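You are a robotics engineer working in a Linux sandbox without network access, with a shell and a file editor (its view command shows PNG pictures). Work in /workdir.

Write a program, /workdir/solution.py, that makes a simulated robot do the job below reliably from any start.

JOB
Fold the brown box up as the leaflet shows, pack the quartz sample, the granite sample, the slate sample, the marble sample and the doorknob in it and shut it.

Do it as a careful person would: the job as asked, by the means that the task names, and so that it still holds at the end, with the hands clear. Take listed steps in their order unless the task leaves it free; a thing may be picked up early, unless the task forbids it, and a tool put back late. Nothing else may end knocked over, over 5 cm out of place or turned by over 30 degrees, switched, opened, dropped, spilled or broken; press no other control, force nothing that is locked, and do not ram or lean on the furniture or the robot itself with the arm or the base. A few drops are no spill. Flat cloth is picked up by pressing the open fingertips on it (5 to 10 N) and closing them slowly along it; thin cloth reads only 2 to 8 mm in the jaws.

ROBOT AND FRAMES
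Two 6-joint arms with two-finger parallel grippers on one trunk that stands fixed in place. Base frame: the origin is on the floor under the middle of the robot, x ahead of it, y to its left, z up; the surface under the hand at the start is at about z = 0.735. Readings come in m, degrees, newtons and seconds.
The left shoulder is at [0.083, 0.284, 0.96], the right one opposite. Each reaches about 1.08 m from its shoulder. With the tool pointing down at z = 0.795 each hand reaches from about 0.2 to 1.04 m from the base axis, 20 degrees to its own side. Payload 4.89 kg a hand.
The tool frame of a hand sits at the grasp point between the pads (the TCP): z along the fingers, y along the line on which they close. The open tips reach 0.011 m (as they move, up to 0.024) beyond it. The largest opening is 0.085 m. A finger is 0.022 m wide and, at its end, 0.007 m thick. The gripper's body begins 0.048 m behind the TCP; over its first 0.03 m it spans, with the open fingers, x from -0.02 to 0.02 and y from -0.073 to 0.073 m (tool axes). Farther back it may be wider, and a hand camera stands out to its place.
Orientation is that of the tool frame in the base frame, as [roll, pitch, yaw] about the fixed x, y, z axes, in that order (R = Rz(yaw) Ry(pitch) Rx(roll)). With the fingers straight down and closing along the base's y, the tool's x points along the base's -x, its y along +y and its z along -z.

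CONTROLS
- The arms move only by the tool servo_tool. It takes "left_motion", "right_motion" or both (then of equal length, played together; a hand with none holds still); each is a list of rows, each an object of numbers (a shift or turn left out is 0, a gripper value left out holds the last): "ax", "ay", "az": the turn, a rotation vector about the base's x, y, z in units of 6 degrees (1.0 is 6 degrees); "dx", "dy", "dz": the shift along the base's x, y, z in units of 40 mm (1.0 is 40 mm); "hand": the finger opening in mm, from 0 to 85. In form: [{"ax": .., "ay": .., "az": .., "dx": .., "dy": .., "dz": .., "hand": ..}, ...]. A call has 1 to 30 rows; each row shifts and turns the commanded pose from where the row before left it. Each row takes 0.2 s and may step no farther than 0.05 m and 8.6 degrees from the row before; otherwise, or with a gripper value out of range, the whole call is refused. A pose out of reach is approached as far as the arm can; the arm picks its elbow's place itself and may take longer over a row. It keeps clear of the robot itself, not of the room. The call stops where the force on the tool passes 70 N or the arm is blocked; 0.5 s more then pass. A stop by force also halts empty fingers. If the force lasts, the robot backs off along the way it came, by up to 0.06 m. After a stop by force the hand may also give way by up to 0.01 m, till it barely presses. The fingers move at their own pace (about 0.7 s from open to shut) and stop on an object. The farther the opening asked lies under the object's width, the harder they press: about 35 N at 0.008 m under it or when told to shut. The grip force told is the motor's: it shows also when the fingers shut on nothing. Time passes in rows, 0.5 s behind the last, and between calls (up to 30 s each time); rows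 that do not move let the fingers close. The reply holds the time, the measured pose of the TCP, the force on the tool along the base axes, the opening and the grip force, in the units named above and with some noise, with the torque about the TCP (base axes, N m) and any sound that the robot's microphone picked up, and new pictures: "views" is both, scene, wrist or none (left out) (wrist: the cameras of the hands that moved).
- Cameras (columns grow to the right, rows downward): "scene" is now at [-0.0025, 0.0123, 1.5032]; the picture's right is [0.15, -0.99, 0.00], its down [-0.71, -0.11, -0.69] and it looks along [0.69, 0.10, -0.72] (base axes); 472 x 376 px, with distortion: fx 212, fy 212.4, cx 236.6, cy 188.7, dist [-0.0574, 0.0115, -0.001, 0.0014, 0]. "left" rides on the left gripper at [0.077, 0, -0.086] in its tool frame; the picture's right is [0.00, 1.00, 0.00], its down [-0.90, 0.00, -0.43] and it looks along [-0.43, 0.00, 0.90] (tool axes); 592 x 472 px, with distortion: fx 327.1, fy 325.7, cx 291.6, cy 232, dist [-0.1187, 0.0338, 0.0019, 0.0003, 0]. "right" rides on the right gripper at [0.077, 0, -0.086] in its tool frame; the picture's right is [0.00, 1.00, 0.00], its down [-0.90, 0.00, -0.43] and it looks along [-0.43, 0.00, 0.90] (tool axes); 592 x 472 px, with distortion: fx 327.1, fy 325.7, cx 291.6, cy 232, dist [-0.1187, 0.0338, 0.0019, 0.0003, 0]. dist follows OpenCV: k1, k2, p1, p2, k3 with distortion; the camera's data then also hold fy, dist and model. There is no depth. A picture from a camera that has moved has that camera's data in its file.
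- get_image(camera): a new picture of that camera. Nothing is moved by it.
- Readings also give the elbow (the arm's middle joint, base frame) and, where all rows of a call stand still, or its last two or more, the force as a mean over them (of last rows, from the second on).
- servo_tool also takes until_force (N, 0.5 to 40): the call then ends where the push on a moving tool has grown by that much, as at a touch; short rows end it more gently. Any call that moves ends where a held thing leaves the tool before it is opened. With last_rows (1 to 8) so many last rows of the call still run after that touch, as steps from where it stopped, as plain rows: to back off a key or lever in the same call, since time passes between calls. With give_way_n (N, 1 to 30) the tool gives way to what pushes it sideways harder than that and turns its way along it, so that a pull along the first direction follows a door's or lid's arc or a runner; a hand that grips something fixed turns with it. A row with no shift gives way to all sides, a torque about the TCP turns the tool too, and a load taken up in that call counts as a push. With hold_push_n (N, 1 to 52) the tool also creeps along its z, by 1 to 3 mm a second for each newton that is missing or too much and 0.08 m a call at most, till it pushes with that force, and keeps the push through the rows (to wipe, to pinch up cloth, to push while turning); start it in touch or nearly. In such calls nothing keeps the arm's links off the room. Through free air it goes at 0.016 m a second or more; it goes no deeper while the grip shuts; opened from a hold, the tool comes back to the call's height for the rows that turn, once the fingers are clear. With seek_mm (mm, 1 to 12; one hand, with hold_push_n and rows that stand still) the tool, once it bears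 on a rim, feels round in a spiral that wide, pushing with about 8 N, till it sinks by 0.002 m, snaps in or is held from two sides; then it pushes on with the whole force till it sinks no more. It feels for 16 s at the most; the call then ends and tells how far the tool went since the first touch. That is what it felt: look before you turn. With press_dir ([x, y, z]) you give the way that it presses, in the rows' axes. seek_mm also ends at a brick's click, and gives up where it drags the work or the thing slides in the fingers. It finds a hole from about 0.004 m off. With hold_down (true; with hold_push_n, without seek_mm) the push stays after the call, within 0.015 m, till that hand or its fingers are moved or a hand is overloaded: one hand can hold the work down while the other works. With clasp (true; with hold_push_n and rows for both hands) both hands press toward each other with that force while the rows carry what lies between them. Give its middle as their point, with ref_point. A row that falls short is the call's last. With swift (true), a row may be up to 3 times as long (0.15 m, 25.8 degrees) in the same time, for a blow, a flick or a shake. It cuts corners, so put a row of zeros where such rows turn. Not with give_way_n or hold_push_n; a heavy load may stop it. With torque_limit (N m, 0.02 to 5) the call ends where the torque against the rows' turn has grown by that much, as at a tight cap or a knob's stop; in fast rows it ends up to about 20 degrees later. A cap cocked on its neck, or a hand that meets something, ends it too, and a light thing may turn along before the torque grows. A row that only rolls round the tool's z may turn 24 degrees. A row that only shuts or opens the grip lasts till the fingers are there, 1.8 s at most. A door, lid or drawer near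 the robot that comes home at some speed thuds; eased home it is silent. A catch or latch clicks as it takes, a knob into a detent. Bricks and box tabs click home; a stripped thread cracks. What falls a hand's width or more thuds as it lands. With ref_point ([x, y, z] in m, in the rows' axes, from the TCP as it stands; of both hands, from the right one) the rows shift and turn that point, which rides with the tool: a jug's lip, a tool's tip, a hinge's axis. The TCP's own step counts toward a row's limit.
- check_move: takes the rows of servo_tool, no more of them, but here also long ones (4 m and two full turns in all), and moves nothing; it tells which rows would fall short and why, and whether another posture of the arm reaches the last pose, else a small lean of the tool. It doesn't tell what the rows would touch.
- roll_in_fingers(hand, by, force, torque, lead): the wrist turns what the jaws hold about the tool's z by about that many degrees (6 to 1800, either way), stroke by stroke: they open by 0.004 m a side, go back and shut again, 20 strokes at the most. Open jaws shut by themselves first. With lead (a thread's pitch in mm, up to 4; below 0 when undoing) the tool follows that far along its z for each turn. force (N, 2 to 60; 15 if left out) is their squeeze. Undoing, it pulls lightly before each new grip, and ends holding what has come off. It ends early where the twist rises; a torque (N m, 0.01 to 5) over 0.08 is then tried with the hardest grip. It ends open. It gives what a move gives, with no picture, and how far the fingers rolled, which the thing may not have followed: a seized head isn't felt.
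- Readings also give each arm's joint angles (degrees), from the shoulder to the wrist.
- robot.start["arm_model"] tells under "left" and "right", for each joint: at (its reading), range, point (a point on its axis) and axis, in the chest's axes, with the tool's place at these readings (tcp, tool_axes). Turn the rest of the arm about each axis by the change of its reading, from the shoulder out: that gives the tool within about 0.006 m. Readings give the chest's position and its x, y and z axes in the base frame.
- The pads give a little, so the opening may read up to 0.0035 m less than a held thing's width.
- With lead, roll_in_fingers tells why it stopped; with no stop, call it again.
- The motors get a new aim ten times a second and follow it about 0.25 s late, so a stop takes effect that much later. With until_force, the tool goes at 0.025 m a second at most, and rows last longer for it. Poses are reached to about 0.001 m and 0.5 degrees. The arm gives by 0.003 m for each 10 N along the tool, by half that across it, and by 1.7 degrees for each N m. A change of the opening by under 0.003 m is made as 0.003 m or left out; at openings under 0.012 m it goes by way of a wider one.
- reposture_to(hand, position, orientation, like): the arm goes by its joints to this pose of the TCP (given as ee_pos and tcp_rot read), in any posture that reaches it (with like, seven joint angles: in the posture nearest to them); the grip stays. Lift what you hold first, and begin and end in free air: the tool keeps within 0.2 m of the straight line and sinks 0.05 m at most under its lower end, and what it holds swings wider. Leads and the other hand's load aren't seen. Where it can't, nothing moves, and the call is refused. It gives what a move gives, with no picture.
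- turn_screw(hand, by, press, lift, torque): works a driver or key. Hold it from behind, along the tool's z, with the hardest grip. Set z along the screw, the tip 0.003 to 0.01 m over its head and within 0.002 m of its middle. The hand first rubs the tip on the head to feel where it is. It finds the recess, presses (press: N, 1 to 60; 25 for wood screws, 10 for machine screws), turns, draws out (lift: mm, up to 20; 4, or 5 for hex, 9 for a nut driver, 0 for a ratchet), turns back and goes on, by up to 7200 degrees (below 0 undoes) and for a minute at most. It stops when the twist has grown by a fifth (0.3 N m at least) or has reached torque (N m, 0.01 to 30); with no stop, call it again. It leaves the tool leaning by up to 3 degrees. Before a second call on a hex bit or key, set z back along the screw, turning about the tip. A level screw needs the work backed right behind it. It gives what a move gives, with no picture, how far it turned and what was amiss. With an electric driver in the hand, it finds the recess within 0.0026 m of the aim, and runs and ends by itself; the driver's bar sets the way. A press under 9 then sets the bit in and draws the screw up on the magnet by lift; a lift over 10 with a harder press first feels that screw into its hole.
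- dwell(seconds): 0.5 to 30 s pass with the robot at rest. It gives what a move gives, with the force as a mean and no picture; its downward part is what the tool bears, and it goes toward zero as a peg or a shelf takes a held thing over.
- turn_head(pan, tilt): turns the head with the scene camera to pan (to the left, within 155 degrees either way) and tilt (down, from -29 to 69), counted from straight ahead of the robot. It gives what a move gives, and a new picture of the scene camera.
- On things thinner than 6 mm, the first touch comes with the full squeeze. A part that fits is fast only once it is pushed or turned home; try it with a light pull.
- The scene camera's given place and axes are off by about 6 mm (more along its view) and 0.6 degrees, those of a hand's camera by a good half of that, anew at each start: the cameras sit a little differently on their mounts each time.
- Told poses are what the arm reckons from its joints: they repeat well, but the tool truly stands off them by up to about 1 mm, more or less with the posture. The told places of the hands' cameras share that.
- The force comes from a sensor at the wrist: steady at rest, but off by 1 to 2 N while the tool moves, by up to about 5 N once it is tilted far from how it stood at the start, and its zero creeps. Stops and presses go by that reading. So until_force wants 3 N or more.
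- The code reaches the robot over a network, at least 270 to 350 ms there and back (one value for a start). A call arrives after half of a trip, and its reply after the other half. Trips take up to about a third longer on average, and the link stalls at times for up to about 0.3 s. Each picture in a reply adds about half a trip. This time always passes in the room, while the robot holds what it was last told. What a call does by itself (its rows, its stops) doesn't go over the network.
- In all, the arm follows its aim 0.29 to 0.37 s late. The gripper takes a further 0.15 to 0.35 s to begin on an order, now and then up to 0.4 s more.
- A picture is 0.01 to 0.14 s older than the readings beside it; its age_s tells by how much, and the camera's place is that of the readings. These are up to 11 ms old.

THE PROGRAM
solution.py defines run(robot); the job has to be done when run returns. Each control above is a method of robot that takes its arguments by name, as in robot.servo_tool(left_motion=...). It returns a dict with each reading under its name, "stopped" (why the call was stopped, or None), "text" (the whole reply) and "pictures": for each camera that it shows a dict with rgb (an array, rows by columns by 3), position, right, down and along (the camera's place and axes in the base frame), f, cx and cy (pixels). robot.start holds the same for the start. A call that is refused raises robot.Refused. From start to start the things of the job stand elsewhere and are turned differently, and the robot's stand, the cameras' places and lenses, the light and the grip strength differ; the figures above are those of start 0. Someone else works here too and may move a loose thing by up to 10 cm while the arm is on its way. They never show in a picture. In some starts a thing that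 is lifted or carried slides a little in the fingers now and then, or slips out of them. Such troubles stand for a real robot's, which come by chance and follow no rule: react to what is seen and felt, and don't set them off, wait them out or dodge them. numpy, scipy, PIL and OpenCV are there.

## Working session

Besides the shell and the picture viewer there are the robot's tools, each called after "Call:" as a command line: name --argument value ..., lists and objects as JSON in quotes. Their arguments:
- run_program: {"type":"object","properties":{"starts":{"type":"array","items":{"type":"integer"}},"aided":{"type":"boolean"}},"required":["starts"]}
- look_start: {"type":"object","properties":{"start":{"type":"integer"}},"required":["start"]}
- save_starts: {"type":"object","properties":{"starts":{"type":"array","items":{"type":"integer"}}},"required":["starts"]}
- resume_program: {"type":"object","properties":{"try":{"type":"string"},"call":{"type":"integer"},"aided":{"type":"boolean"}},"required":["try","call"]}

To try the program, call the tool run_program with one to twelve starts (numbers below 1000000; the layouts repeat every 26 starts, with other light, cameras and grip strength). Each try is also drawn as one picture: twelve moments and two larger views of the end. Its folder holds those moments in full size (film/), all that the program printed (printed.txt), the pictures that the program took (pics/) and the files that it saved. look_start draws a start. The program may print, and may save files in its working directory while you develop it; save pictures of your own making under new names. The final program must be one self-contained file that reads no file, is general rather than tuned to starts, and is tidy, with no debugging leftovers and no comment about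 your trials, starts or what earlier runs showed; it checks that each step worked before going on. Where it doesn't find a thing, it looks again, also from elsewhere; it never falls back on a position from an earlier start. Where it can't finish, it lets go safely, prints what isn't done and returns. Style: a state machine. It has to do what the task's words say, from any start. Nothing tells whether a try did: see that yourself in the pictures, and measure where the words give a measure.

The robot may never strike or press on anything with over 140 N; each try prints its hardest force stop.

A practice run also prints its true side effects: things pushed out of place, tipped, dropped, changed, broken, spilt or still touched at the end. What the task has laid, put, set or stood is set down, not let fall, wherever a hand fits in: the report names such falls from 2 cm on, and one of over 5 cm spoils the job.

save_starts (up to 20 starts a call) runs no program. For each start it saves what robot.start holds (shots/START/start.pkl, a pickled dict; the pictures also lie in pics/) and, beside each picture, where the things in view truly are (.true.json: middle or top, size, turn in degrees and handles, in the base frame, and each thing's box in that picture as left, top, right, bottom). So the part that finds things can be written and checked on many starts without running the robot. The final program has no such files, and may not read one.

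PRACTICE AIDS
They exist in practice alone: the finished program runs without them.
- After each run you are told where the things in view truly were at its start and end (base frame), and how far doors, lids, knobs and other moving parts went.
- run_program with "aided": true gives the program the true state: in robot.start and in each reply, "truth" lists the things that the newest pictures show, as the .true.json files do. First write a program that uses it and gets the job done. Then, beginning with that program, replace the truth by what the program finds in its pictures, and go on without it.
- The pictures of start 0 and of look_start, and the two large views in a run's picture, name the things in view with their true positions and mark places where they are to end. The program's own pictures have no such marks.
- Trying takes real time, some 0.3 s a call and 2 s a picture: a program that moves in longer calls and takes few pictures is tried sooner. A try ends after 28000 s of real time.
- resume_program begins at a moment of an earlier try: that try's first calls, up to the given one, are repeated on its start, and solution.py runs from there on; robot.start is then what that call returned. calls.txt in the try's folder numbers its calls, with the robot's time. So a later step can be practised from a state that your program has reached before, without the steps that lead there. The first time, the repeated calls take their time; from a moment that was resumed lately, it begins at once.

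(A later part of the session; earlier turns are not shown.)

Call:
run_program --starts '[0,14,21,19]' --aided true

```text
start 0: the program ran to its end; ended at 259 s after 95 calls; force stops 0; side effects: none; picture: runs/037_start0/film.png
truly, at the start (base frame, m): brown box middle [0.674, 0.248, 0.736], turned -3.0 degrees; quartz sample middle [0.67, -0.091, 0.753], turned -90.0 degrees; brown box inside top [0.674, 0.25, 0.738], turned -3.0 degrees; granite sample middle [0.67, -0.023, 0.753], turned -90.0 degrees; slate sample middle [0.756, -0.091, 0.753], turned -90.0 degrees; marble sample middle [0.756, -0.023, 0.753], turned -90.0 degrees; doorknob middle [0.832, -0.057, 0.754], turned -90.0 degrees; brown box back wall middle [0.68, 0.354, 0.736], turned to -0.0 degrees (shut 90.0, open 0.0); brown box left back ear middle [0.58, 0.359, 0.736], turned to 0.0 degrees (shut 90.0, open 0.0); brown box lid middle [0.687, 0.454, 0.736], turned to 0.0 degrees (shut 90.0, open 0.0); brown box left lid wing middle [0.596, 0.463, 0.736], turned to 0.0 degrees (shut 90.0, open 0.0); brown box right back ear middle [0.781, 0.347, 0.736], turned to 0.0 degrees (shut 90.0, open 0.0); brown box right lid wing middle [0.777, 0.452, 0.736], turned to 0.0 degrees (shut 90.0, open 0.0); brown box left side middle [0.574, 0.254, 0.736], turned to -0.0 degrees (shut 90.0, open 0.0); brown box lid flap middle [0.692, 0.55, 0.736], turned to 0.0 degrees (shut 90.0, open 0.0); blue swatch board middle [0.75, -0.057, 0.739], turned -90.0 degrees
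truly, at the end (base frame, m): brown box middle [0.602, 0.226, 0.737], turned 0.0 degrees; quartz sample middle [0.67, -0.091, 0.753], turned -90.0 degrees; brown box inside top [0.602, 0.228, 0.738], turned 0.0 degrees; granite sample middle [0.67, -0.023, 0.753], turned -90.0 degrees; slate sample middle [0.756, -0.091, 0.753], turned -90.0 degrees; marble sample middle [0.756, -0.023, 0.753], turned -90.0 degrees; doorknob middle [0.832, -0.057, 0.754], turned -90.0 degrees; brown box right side middle [0.68, 0.225, 0.761], turned to 87.8 degrees (shut 90.0, open 0.0); brown box right back ear middle [0.691, 0.328, 0.76], turned to -21.5 degrees (shut 90.0, open 0.0); brown box back wall middle [0.603, 0.332, 0.737], turned to 0.2 degrees (shut 90.0, open 0.0); brown box left side middle [0.525, 0.227, 0.761], turned to 87.8 degrees (shut 90.0, open 0.0); brown box left back ear middle [0.515, 0.329, 0.76], turned to -24.3 degrees (shut 90.0, open 0.0); brown box inner wall middle [0.602, 0.134, 0.793], turned to 66.4 degrees (shut 90.0, open 0.0); brown box left front ear middle [0.554, 0.146, 0.762], turned to 85.6 degrees (shut 90.0, open 0.0); brown box front wall middle [0.602, 0.129, 0.756], turned to 51.7 degrees (shut 90.0, open 0.0); brown box wall top middle [0.602, 0.114, 0.778], turned to 31.6 degrees (shut 90.0, open 0.0)
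truly, parts that move: brown box back wall turns from 90 (shut) to 0 (open) degrees: -0 at the start, -0 to 0.3 on the way, 0.2 at the end; brown box left back ear turns from 90 (shut) to 0 (open) degrees: 0 at the start, -49.7 to 0 on the way, -24.3 at the end; brown box lid turns from 90 (shut) to 0 (open) degrees: 0 at the start, -0.3 to 0 on the way, -0.3 at the end; brown box left lid wing turns from 90 (shut) to 0 (open) degrees: 0 at the start, 0 to 0 on the way, 0 at the end; brown box right back ear turns from 90 (shut) to 0 (open) degrees: 0 at the start, -45.7 to 0 on the way, -21.5 at the end; brown box right lid wing turns from 90 (shut) to 0 (open) degrees: 0 at the start, 0 to 0 on the way, 0 at the end; brown box left side turns from 90 (shut) to 0 (open) degrees: -0 at the start, -0 to 152.1 on the way, 87.8 at the end; brown box lid flap turns from 90 (shut) to 0 (open) degrees: 0 at the start, 0 to 0 on the way, 0 at the end
Could not roll_front: the box is not to be seen.
Not done: roll_front; lock_front; shift_box; fold_back_ears; raise_back; hold_lid; fold_wings; fold_flap; free_lid; pack; swing_lid; shut_lid; slide_back.
END t259 n95 ns=88 fs=88 nfe=86 ffe=86 nbe=-24 fbe=-22 F=52 I=66 {}

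start 14: the program ran to its end; ended at 713 s after 332 calls; force stops 0; side effects: none; picture: runs/037_start14/film.png
truly, at the start (base frame, m): brown box middle [0.827, 0.178, 0.736], turned -8.0 degrees; quartz sample middle [0.813, -0.15, 0.753], turned -90.0 degrees; brown box inside top [0.827, 0.179, 0.738], turned -8.0 degrees; granite sample middle [0.813, -0.082, 0.753], turned -90.0 degrees; slate sample middle [0.899, -0.15, 0.753], turned -90.0 degrees; marble sample middle [0.899, -0.082, 0.753], turned -90.0 degrees; doorknob middle [0.975, -0.117, 0.754], turned -90.0 degrees; brown box left side middle [0.727, 0.191, 0.736], turned to -0.0 degrees (shut 90.0, open 0.0); brown box left front ear middle [0.713, 0.084, 0.736], turned to -0.0 degrees (shut 90.0, open 0.0); brown box left back ear middle [0.741, 0.295, 0.736], turned to 0.0 degrees (shut 90.0, open 0.0); brown box front wall middle [0.813, 0.073, 0.736], turned to -0.0 degrees (shut 90.0, open 0.0); brown box wall top middle [0.81, 0.046, 0.736], turned to -0.0 degrees (shut 90.0, open 0.0); brown box left lid wing middle [0.765, 0.397, 0.736], turned to 0.0 degrees (shut 90.0, open 0.0); brown box inner wall middle [0.806, 0.019, 0.736], turned to 0.0 degrees (shut 90.0, open 0.0); brown box back wall middle [0.841, 0.282, 0.736], turned to -0.0 degrees (shut 90.0, open 0.0); brown box lid middle [0.854, 0.382, 0.736], turned to 0.0 degrees (shut 90.0, open 0.0)
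truly, at the end (base frame, m): brown box middle [0.791, 0.067, 0.736], turned -1.0 degrees; brown box inside top [0.791, 0.069, 0.738], turned -1.0 degrees; slate sample middle [0.758, 0.082, 0.748], turned -91.0 degrees; marble sample middle [0.824, 0.081, 0.748], turned -91.0 degrees; doorknob middle [0.792, 0.12, 0.749], turned 0.0 degrees; brown box lid middle [0.791, 0.072, 0.784], turned to 90.7 degrees (shut 90.0, open 0.0); brown box wall top middle [0.79, -0.012, 0.785], turned to 78.2 degrees (shut 90.0, open 0.0); brown box lid flap middle [0.79, -0.004, 0.763], turned to 89.5 degrees (shut 90.0, open 0.0); brown box inner wall middle [0.79, -0.008, 0.762], turned to 100.8 degrees (shut 90.0, open 0.0); brown box right lid wing middle [0.861, 0.068, 0.765], turned to 96.1 degrees (shut 90.0, open 0.0); brown box front wall middle [0.79, -0.015, 0.761], turned to 89.5 degrees (shut 90.0, open 0.0); brown box right front ear middle [0.837, -0.012, 0.761], turned to 89.6 degrees (shut 90.0, open 0.0); brown box right side middle [0.868, 0.066, 0.761], turned to 89.2 degrees (shut 90.0, open 0.0); brown box left front ear middle [0.742, -0.011, 0.761], turned to 89.6 degrees (shut 90.0, open 0.0); brown box left lid wing middle [0.722, 0.07, 0.765], turned to 98.6 degrees (shut 90.0, open 0.0); brown box left side middle [0.714, 0.068, 0.761], turned to 89.2 degrees (shut 90.0, open 0.0)
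truly, parts that move: brown box left side turns from 90 (shut) to 0 (open) degrees: -0 at the start, -0 to 152.5 on the way, 89.2 at the end; brown box left front ear turns from 90 (shut) to 0 (open) degrees: -0 at the start, -51.5 to 151.3 on the way, 89.6 at the end; brown box left back ear turns from 90 (shut) to 0 (open) degrees: 0 at the start, -51.4 to 170.9 on the way, 89.6 at the end; brown box front wall turns from 90 (shut) to 0 (open) degrees: -0 at the start, -0 to 91.7 on the way, 89.5 at the end; brown box wall top turns from 90 (shut) to 0 (open) degrees: -0 at the start, -0 to 80 on the way, 78.2 at the end; brown box left lid wing turns from 90 (shut) to 0 (open) degrees: 0 at the start, 0 to 172 on the way, 98.6 at the end; brown box inner wall turns from 90 (shut) to 0 (open) degrees: 0 at the start, 0 to 109.8 on the way, 100.8 at the end; brown box back wall turns from 90 (shut) to 0 (open) degrees: -0 at the start, -0 to 90.5 on the way, 90 at the end
The box is folded, packed and shut.
END t712 n332 fs=89 nfe=90 ffe=90 fw=96 fl=90 F=90 T=78 I=101 lid=91 {}

start 21: the program ran to its end; ended at 674 s after 267 calls; force stops 0; side effects: none; picture: runs/037_start21/film.png
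truly, at the start (base frame, m): brown box middle [0.855, 0.173, 0.736], turned 5.0 degrees; quartz sample middle [0.808, -0.163, 0.753], turned -84.0 degrees; brown box inside top [0.855, 0.175, 0.738], turned 5.0 degrees; granite sample middle [0.801, -0.096, 0.753], turned -84.0 degrees; slate sample middle [0.894, -0.154, 0.753], turned -84.0 degrees; marble sample middle [0.886, -0.086, 0.753], turned -84.0 degrees; doorknob middle [0.965, -0.111, 0.754], turned -84.0 degrees; brown box left lid wing middle [0.745, 0.373, 0.736], turned to 0.0 degrees (shut 90.0, open 0.0); brown box left back ear middle [0.745, 0.268, 0.736], turned to 0.0 degrees (shut 90.0, open 0.0); brown box lid middle [0.835, 0.378, 0.736], turned to 0.0 degrees (shut 90.0, open 0.0); brown box back wall middle [0.845, 0.278, 0.736], turned to -0.0 degrees (shut 90.0, open 0.0); brown box left side middle [0.754, 0.163, 0.736], turned to -0.0 degrees (shut 90.0, open 0.0); brown box lid flap middle [0.826, 0.474, 0.736], turned to 0.0 degrees (shut 90.0, open 0.0); blue swatch board middle [0.884, -0.12, 0.739], turned -84.0 degrees; brown box right lid wing middle [0.925, 0.39, 0.736], turned to 0.0 degrees (shut 90.0, open 0.0); brown box right back ear middle [0.945, 0.287, 0.736], turned to 0.0 degrees (shut 90.0, open 0.0)
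truly, at the end (base frame, m): brown box middle [0.788, 0.07, 0.736], turned -1.0 degrees; brown box inside top [0.788, 0.071, 0.738], turned -1.0 degrees; slate sample middle [0.755, 0.087, 0.748], turned -92.0 degrees; marble sample middle [0.82, 0.086, 0.748], turned -91.0 degrees; doorknob middle [0.786, 0.127, 0.749], turned 6.0 degrees; brown box lid middle [0.788, 0.075, 0.783], turned to 91.0 degrees (shut 90.0, open 0.0); brown box wall top middle [0.787, -0.009, 0.785], turned to 80.6 degrees (shut 90.0, open 0.0); brown box lid flap middle [0.787, -0.002, 0.763], turned to 89.2 degrees (shut 90.0, open 0.0); brown box inner wall middle [0.787, -0.005, 0.762], turned to 98.4 degrees (shut 90.0, open 0.0); brown box right lid wing middle [0.858, 0.071, 0.765], turned to 95.5 degrees (shut 90.0, open 0.0); brown box front wall middle [0.787, -0.012, 0.761], turned to 89.5 degrees (shut 90.0, open 0.0); brown box right side middle [0.864, 0.069, 0.761], turned to 89.8 degrees (shut 90.0, open 0.0); brown box left front ear middle [0.739, -0.008, 0.761], turned to 89.6 degrees (shut 90.0, open 0.0); brown box left lid wing middle [0.719, 0.073, 0.765], turned to 98.5 degrees (shut 90.0, open 0.0); brown box left side middle [0.711, 0.071, 0.761], turned to 89.2 degrees (shut 90.0, open 0.0); brown box back wall middle [0.789, 0.151, 0.761], turned to 89.8 degrees (shut 90.0, open 0.0)
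truly, parts that move: brown box left lid wing turns from 90 (shut) to 0 (open) degrees: 0 at the start, 0 to 172 on the way, 98.5 at the end; brown box left back ear turns from 90 (shut) to 0 (open) degrees: 0 at the start, -42.1 to 172 on the way, 89.6 at the end; brown box lid turns from 90 (shut) to 0 (open) degrees: 0 at the start, -0.9 to 91 on the way, 91 at the end; brown box back wall turns from 90 (shut) to 0 (open) degrees: -0 at the start, -0 to 90.5 on the way, 89.8 at the end; brown box left side turns from 90 (shut) to 0 (open) degrees: -0 at the start, -0 to 150.1 on the way, 89.2 at the end; brown box lid flap turns from 90 (shut) to 0 (open) degrees: 0 at the start, 0 to 123.4 on the way, 89.2 at the end; brown box right lid wing turns from 90 (shut) to 0 (open) degrees: 0 at the start, 0 to 171.1 on the way, 95.5 at the end; brown box right back ear turns from 90 (shut) to 0 (open) degrees: 0 at the start, -60.2 to 172 on the way, 90 at the end
The box is folded, packed and shut.
END t674 n267 fs=90 nfe=90 ffe=90 fw=96 fl=89 F=90 T=81 I=98 lid=91 {}

start 19: the program ran to its end; ended at 801 s after 390 calls; force stops 0; side effects: none; picture: runs/037_start19/film.png
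truly, at the start (base frame, m): brown box middle [0.776, 0.3, 0.736], turned -1.0 degrees; quartz sample middle [0.766, -0.052, 0.753], turned -88.0 degrees; brown box inside top [0.776, 0.302, 0.738], turned -1.0 degrees; granite sample middle [0.763, 0.016, 0.753], turned -88.0 degrees; slate sample middle [0.852, -0.049, 0.753], turned -88.0 degrees; marble sample middle [0.849, 0.019, 0.753], turned -88.0 degrees; doorknob middle [0.927, -0.013, 0.754], turned -88.0 degrees; brown box left side middle [0.675, 0.301, 0.736], turned to -0.0 degrees (shut 90.0, open 0.0); brown box left front ear middle [0.674, 0.194, 0.736], turned to -0.0 degrees (shut 90.0, open 0.0); brown box left back ear middle [0.677, 0.407, 0.736], turned to 0.0 degrees (shut 90.0, open 0.0); brown box front wall middle [0.775, 0.194, 0.736], turned to -0.0 degrees (shut 90.0, open 0.0); brown box back wall middle [0.777, 0.406, 0.736], turned to -0.0 degrees (shut 90.0, open 0.0); brown box wall top middle [0.774, 0.167, 0.736], turned to -0.0 degrees (shut 90.0, open 0.0); brown box inner wall middle [0.774, 0.14, 0.736], turned to 0.0 degrees (shut 90.0, open 0.0); brown box left lid wing middle [0.688, 0.511, 0.736], turned to 0.0 degrees (shut 90.0, open 0.0); brown box right side middle [0.877, 0.299, 0.736], turned to -0.0 degrees (shut 90.0, open 0.0)
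truly, at the end (base frame, m): brown box middle [0.738, 0.18, 0.736], turned 0.0 degrees; brown box inside top [0.738, 0.182, 0.738], turned 0.0 degrees; slate sample middle [0.703, 0.199, 0.748], turned -90.0 degrees; marble sample middle [0.77, 0.197, 0.748], turned -90.0 degrees; doorknob middle [0.738, 0.238, 0.749], turned 3.0 degrees; brown box lid middle [0.738, 0.185, 0.784], turned to 91.0 degrees (shut 90.0, open 0.0); brown box wall top middle [0.738, 0.101, 0.785], turned to 81.6 degrees (shut 90.0, open 0.0); brown box lid flap middle [0.738, 0.109, 0.763], turned to 89.2 degrees (shut 90.0, open 0.0); brown box inner wall middle [0.738, 0.105, 0.762], turned to 97.5 degrees (shut 90.0, open 0.0); brown box right lid wing middle [0.808, 0.182, 0.765], turned to 96.3 degrees (shut 90.0, open 0.0); brown box front wall middle [0.738, 0.098, 0.761], turned to 89.5 degrees (shut 90.0, open 0.0); brown box right side middle [0.814, 0.18, 0.761], turned to 91.1 degrees (shut 90.0, open 0.0); brown box left front ear middle [0.69, 0.102, 0.761], turned to 89.6 degrees (shut 90.0, open 0.0); brown box left lid wing middle [0.669, 0.183, 0.765], turned to 98.4 degrees (shut 90.0, open 0.0); brown box left side middle [0.661, 0.18, 0.761], turned to 89.2 degrees (shut 90.0, open 0.0); brown box back wall middle [0.739, 0.262, 0.761], turned to 89.8 degrees (shut 90.0, open 0.0)
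truly, parts that move: brown box left side turns from 90 (shut) to 0 (open) degrees: -0 at the start, -0 to 151.7 on the way, 89.2 at the end; brown box left front ear turns from 90 (shut) to 0 (open) degrees: -0 at the start, -48.4 to 156.4 on the way, 89.6 at the end; brown box left back ear turns from 90 (shut) to 0 (open) degrees: 0 at the start, -48.4 to 172 on the way, 89.6 at the end; brown box front wall turns from 90 (shut) to 0 (open) degrees: -0 at the start, -0 to 91.4 on the way, 89.5 at the end; brown box back wall turns from 90 (shut) to 0 (open) degrees: -0 at the start, -0.1 to 90.5 on the way, 89.8 at the end; brown box wall top turns from 90 (shut) to 0 (open) degrees: -0 at the start, -0 to 97.9 on the way, 81.6 at the end; brown box inner wall turns from 90 (shut) to 0 (open) degrees: 0 at the start, 0 to 108.8 on the way, 97.5 at the end; brown box left lid wing turns from 90 (shut) to 0 (open) degrees: 0 at the start, 0 to 172 on the way, 98.4 at the end
The box is folded, packed and shut.
END t798 n390 fs=91 nfe=90 ffe=90 fw=96 fl=89 F=90 T=82 I=98 lid=91 {'place_blank': 3, 'raise_front': 2, 'roll_front': 2}
```

```bash
cd /workdir; ls; ls runs | tail -20; wc -l dev/src/*.py
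```

```text
dev
pics
runs
shots
solution.py
start0
030_start3
031_start10
031_start22
031_start24
031_start5
032_start0
032_start12
032_start14
032_start21
033_start10
033_start22
033_start24
033_start5
034_start24
035_start24
036_start24
037_start0
037_start14
037_start19
037_start21
  140 dev/src/a_base.py
  191 dev/src/b_hands.py
  497 dev/src/c_vision.py
  222 dev/src/d_moves.py
  559 dev/src/e_job.py
 1609 total
```

```bash
cd /workdir; cat dev/src/a_base.py dev/src/b_hands.py
```

```text
"""Fold the flat brown box, pack the four samples and the doorknob in it and shut it.

Lengths are in millimetres and angles in degrees. Most poses are given in the box frame: its origin is on the
table under the middle of the box's base, u points away from the robot, v toward the lid and z up.

Card springs back, so every crease is bent well past its right angle while the other hand holds the work down.
After each step a hand camera measures where the box is and how its panels stand.
"""
from collections import Counter, namedtuple
from contextlib import contextmanager
import re

import cv2
import numpy as np
from scipy import ndimage, optimize
from scipy.spatial import KDTree
from scipy.spatial.transform import Rotation

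X, Y, Z = np.eye(3)
HANDS = ('left', 'right')
TABLE_Z = 735.0


class Setback(Exception):
    """A step could not be carried out."""


def sin(angle):
    return np.sin(np.radians(angle))


def cos(angle):
    return np.cos(np.radians(angle))


def vec(*parts):
    return np.array(parts, float)


def turned(axis, angle):
    return Rotation.from_rotvec(np.asarray(axis) * np.radians(angle)).as_matrix()


def wrapped(angle, period=360):
    return (angle + period / 2) % period - period / 2


# ------------------------------------------------------------------ the box

CARD = 3.0
WALL_TOP = 51.0
Panel = namedtuple('Panel', 'parent hinge out outline')


def both_halves(half):
    return half + [(-u, v) for u, v in reversed(half)]


def cut_pattern():
    """Each panel's parent, a point of its crease, the way it extends from there and its outline, all laid flat."""
    panels = {
        'base': Panel(None, (0, 0), (0, 1), both_halves([(76.5, -81.6), (76.5, 81.6)])),
        'front wall': Panel('base', (0, -81.6), (0, -1), both_halves([(76.5, -81.6), (76.5, -129.8)])),
        'wall top': Panel('front wall', (0, -129.8), (0, -1), both_halves([(73.5, -129.8), (73.5, -136.6)])),
        'inner wall': Panel('wall top', (0, -136.6), (0, -1), both_halves(
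            [(73.5, -136.6), (70.5, -183), (58, -183), (58, -185.7), (25, -185.7), (25, -183)])),
        'back wall': Panel('base', (0, 81.6), (0, 1), both_halves([(76.5, 81.6), (76.5, 129.7)])),
        'lid': Panel('back wall', (0, 129.7), (0, 1), both_halves([(72, 129.7), (72, 282.8)])),
        'flap': Panel('lid', (0, 282.8), (0, 1), both_halves([(66.5, 282.8), (55.5, 321.5)])),
    }
    for name, s in (('near', -1), ('far', 1)):
        side = f'{name} side'
        for panel, parent, (u, v), (du, dv), outline in (
                (side, 'base', (76.5, 0), (1, 0), [(76.5, -78.3), (124.5, -78.3), (124.5, 78.3), (76.5, 78.3)]),
                (f'{name} front ear', side, (76.5, -78.3), (0, -1),
                 [(79.5, -78.3), (79.5, -138.5), (112, -138.5), (122.5, -119), (122.5, -78.3)]),
                (f'{name} back ear', side, (76.5, 78.3), (0, 1),
                 [(79.5, 78.3), (79.5, 132.5), (112, 132.5), (122.5, 113), (122.5, 78.3)]),
                (f'{name} wing', 'lid', (72, 235), (1, 0),
                 [(72, 135), (88, 142), (102, 157), (111.5, 178), (111.5, 259), (72, 275)])):
            panels[panel] = Panel(parent, (s * u, v), (s * du, dv), [(s * a, b) for a, b in outline])
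    return panels


PANELS = cut_pattern()


def reach_of(name):
    """How far a panel extends from its crease."""
    panel = PANELS[name]
    return max(np.subtract(corner, panel.hinge) @ panel.out for corner in panel.outline)


class Crease(namedtuple('Crease', 'point out up')):
    """A point of a crease, and the panel's direction and inner normal before it is bent."""

    def direction(self, angle):
        return self.out * cos(angle) + self.up * sin(angle)

    def normal(self, angle):
        return self.up * cos(angle) - self.out * sin(angle)

    def back(self, angle, radius):
        """The point on the panel's outer face at this distance from the crease."""
        return self.point + radius * self.direction(angle) - CARD / 2 * self.normal(angle)

    def moved(self, shift):
        return self._replace(point=self.point + shift)


def placing(name, angles):
    """The turn and shift that take a panel from the flat pattern to where it stands, in the box frame."""
    panel = PANELS[name]
    if panel.parent is None:
        return np.eye(3), np.zeros(3)
    turn, shift = placing(panel.parent, angles)
    bend = turned(np.cross(vec(*panel.out, 0), Z), angles.get(name, 0))
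    hinge = vec(*panel.hinge, CARD / 2)
    return turn @ bend, shift + turn @ (hinge - bend @ hinge)


def crease_of(name, angles=None):
    panel = PANELS[name]
    turn, shift = placing(panel.parent, angles or {})
    return Crease(turn @ vec(*panel.hinge, CARD / 2) + shift, turn @ vec(*panel.out, 0), turn @ Z)


class Frame(namedtuple('Frame', 'x y yaw')):
    """A frame that lies on the table."""

    @property
    def axes(self):
        return turned(Z, self.yaw)

    def to_base(self, points):
        return np.asarray(points) @ self.axes.T + vec(self.x, self.y, TABLE_Z)

    def from_base(self, points):
        return (np.asarray(points) - vec(self.x, self.y, TABLE_Z)) @ self.axes


# ------------------------------------------------------------------ the hands

Pose = namedtuple('Pose', 'tip axes opening', defaults=[0])
DOWN = turned(Y, 180)
STILL = {'dx': 0.0}
FINGER_HALF_WIDTH = 11.0
FINGER_HALF_THICKNESS = 7.0
GIVE = 0.45                 # how far the arm yields to a push, per newton
SHUT_FINGERS = np.array([(x, side * np.interp(depth, [0, 25, 60], [6.5, 7.5, 28]), -depth)
                         for x in (-FINGER_HALF_WIDTH, FINGER_HALF_WIDTH) for side in (-1, 1) for depth in range(50)])


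def leaning(right=0, back=0, yaw=0):
    """Fingers down, the wrist leaning to the right (-v) and back toward the robot (-u); yaw turns all of it."""
    return turned(Z, yaw) @ turned(Y, -back) @ turned(X, right) @ DOWN


def finger_reach(opening):
    """How far the fingertips reach beyond the TCP: they swing on an arc."""
    return np.sqrt(57.5 ** 2 - (min(opening, 85) / 2 - 5.5) ** 2) - 33


def finger_at(point, axes, opening, side):
    """The pose that puts the tip of one finger (on side +-1 of the tool's y) at this point."""
    return Pose(point - side * opening / 2 * axes[:, 1], axes, opening)


def shifted(pose, u=0, v=0, z=0):
    return pose._replace(tip=pose.tip + vec(u, v, z))


def at_height(pose, z):
    return pose._replace(tip=vec(*pose.tip[:2], z))


class Hands:
    """Moves the fingertips along paths that are given in a frame on the table."""

    def __init__(self, robot):
        self.robot, self.reply, self.frame = robot, robot.start, Frame(0, 0, 0)
        self.aim, self.told_opening, self.heard = {}, {}, []
        for hand in HANDS:
            self.aim[hand] = self.tcp(hand)
            self.told_opening[hand] = min(round(self.opening(hand)), 85)

    def call(self, control, **arguments):
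        self.reply = getattr(self.robot, control)(**arguments)
        for line in self.reply['text'].splitlines():
            if line.startswith('heard'):
                self.heard += re.findall(r'click|thud', line)
        return self.reply

    def tcp(self, hand):
        axes = Rotation.from_euler('xyz', self.reply[hand + '_tcp_rot'], degrees=True).as_matrix()
        return 1000 * np.array(self.reply[hand + '_ee_pos']), axes

    def opening(self, hand):
        return 1000 * self.reply[hand + '_opening']

    def grips(self, hand):
        return self.reply[hand + '_gripper_force'] > 10 and self.opening(hand) > 4

    def force(self, hand):
        return np.array(self.reply[hand + '_ft_force']) @ self.frame.axes

    def pose(self, hand):
        """Where the hand is, with the opening that it was last told."""
        position, axes = self.tcp(hand)
        opening = self.told_opening[hand]
        tip = self.frame.from_base(position + finger_reach(opening) * axes[:, 2])
        return Pose(tip, self.frame.axes.T @ axes, opening)

    def target(self, pose):
        axes = self.frame.axes @ pose.axes
        return self.frame.to_base(pose.tip) - finger_reach(pose.opening) * axes[:, 2], axes

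    def rows(self, paths, step, turn):
        """Rows that take the hands through their paths in step, and the row at which each waypoint is reached."""
        legs = {}
        for hand, path in paths.items():
            stops = [self.aim[hand]] + [self.target(pose) for pose in path]
            legs[hand] = [(b[0] - a[0], Rotation.from_matrix(b[1] @ a[1].T).as_rotvec(degrees=True))
                          for a, b in zip(stops, stops[1:])]
        counts = np.max([[max(1, np.linalg.norm(shift) / step, np.linalg.norm(spin) / turn) for shift, spin in leg]
                         for leg in legs.values()], axis=0)
        counts = np.ceil(counts).astype(int)
        rows = {hand: [] for hand in paths}
        for hand, path in paths.items():
            opening = self.told_opening[hand]
            for pose, (shift, spin), count in zip(path, legs[hand], counts):
                row = dict(zip(('dx', 'dy', 'dz', 'ax', 'ay', 'az'), (np.r_[shift / 40, spin / 6] / count).tolist()))
                first = row if pose.opening == opening else dict(row, hand=float(pose.opening))
                rows[hand] += [first] + [row] * (count - 1)
                opening = pose.opening
        return rows, np.cumsum(counts)

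    def play(self, rows, options):
        """Returns None if all rows ran as asked, else the number of the row in which they stopped, and why."""
        total = len(next(iter(rows.values())))
        for first in range(0, total, 30):
            motions = {hand + '_motion': part[first:first + 30] for hand, part in rows.items()}
            reply = self.call('servo_tool', **motions, **options)
            if reply['stopped']:
                row = re.search(r'row (\d+)', reply['stopped'])
                return first + (int(row.group(1)) if row else 1), reply['stopped']
            if 'out of reach' in reply['text']:
                return first + 30, 'out of reach'
        return None

    def move(self, step=45, turn=8, rest=0, carrying=False, touch=None, **paths):
        """Runs through the hands' waypoints; returns False if a touch or the loss of the load ended it early."""
        for _ in range(4):
            rows, ends = self.rows(paths, step, turn)
            stop = self.play({hand: part + [STILL] * rest for hand, part in rows.items()},
                             {'until_force': touch} if touch else {})
            if stop is None:
                for hand, path in paths.items():
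                    self.aim[hand], self.told_opening[hand] = self.target(path[-1]), path[-1].opening
                return True
            row, reason = stop
            leg = min(np.searchsorted(ends, row), len(ends) - 1)
            for hand, path in paths.items():
                self.aim[hand], self.told_opening[hand] = self.tcp(hand), path[leg].opening
            if 'held thing' in reason:
                if carrying:
                    return False
            elif reason != 'out of reach':
                if touch and 'limit' not in reason:
                    return False
                break
            paths = {hand: path[leg:] for hand, path in paths.items()}
        raise Setback(reason)

    def go(self, hand, *path, **how):
        return self.move(**{hand: path}, **how)

    def settle(self, hand, *path, **how):
        """A move that ends at rest in free air, where the aim can be set right after a press."""
        self.go(hand, *path, rest=1, **how)
        if np.linalg.norm(self.aim[hand][0] - self.tcp(hand)[0]) > 1.5:
            self.aim[hand] = self.tcp(hand)

    def rise(self, hand, height):
        pose = self.pose(hand)
        self.settle(hand, at_height(pose, max(pose.tip[2], height)))

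    def grip(self, hand, opening):
        self.call('servo_tool', **{hand + '_motion': [{'hand': float(opening)}]})
        self.told_opening[hand] = opening
        return self.opening(hand)

    def wait(self, seconds):
        if seconds:
            self.call('dwell', seconds=seconds)

    def hold_down(self, hand, newtons=35):
        """Presses down from just above the card and keeps pressing until this hand moves again."""
        self.call('servo_tool', **{hand + '_motion': [STILL] * 6},
                  hold_push_n=newtons, hold_down=True, press_dir=[0, 0, -1])
        self.bear(hand)
        if self.force(hand)[2] < 0.7 * newtons:
            raise Setback(f'the {hand} hand does not bear on the card')

    def drag(self, goal, newtons=10, **presses):
        """Presses the fingertips on the card below them and slides it along until the frame lies at the goal."""
        start, change = np.array(self.frame), np.subtract(goal, self.frame)
        count = int(np.clip(max(np.hypot(*change[:2]) / 7, abs(change[2]) / 1.5), 3, 22))
        stops = [Frame(*(start + share * change)) for share in np.linspace(0, 1, count + 1)[1:]]
        paths = {hand: [pose._replace(tip=self.frame.from_base(stop.to_base(pose.tip)),
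                                      axes=self.frame.axes.T @ stop.axes @ pose.axes) for stop in stops]
                 for hand, pose in presses.items()}
        rows, _ = self.rows(paths, 45, 8)
        self.call('servo_tool', **{hand + '_motion': [STILL] * 6 + rows[hand] + [STILL] * 2 for hand in rows},
                  hold_push_n=newtons, press_dir=[0, 0, -1])
        self.frame = goal
        for hand in presses:
            self.bear(hand)

    def bear(self, hand):
        """Takes note that a press has left the arm's aim below the place where its hand is."""
        position, axes = self.tcp(hand)
        self.aim[hand] = position - GIVE * self.force(hand)[2] * Z, axes

    def picture(self, hand):
        """A picture from the hand's camera; with a grainy camera, the mean of several."""
        picture = self.robot.get_image(camera=hand)['pictures'][hand]
        rgb = picture['rgb'].astype(np.float32)
        grain = np.median(np.abs(rgb - cv2.GaussianBlur(rgb, (0, 0), 1.5))[:250]) / rgb[:250].mean()
        more = [self.robot.get_image(camera=hand)['pictures'][hand]['rgb'] for _ in range(min(3, int(8000 * grain ** 2)))]
        return dict(picture, rgb=np.mean([rgb] + more, axis=0, dtype=np.float32))
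```

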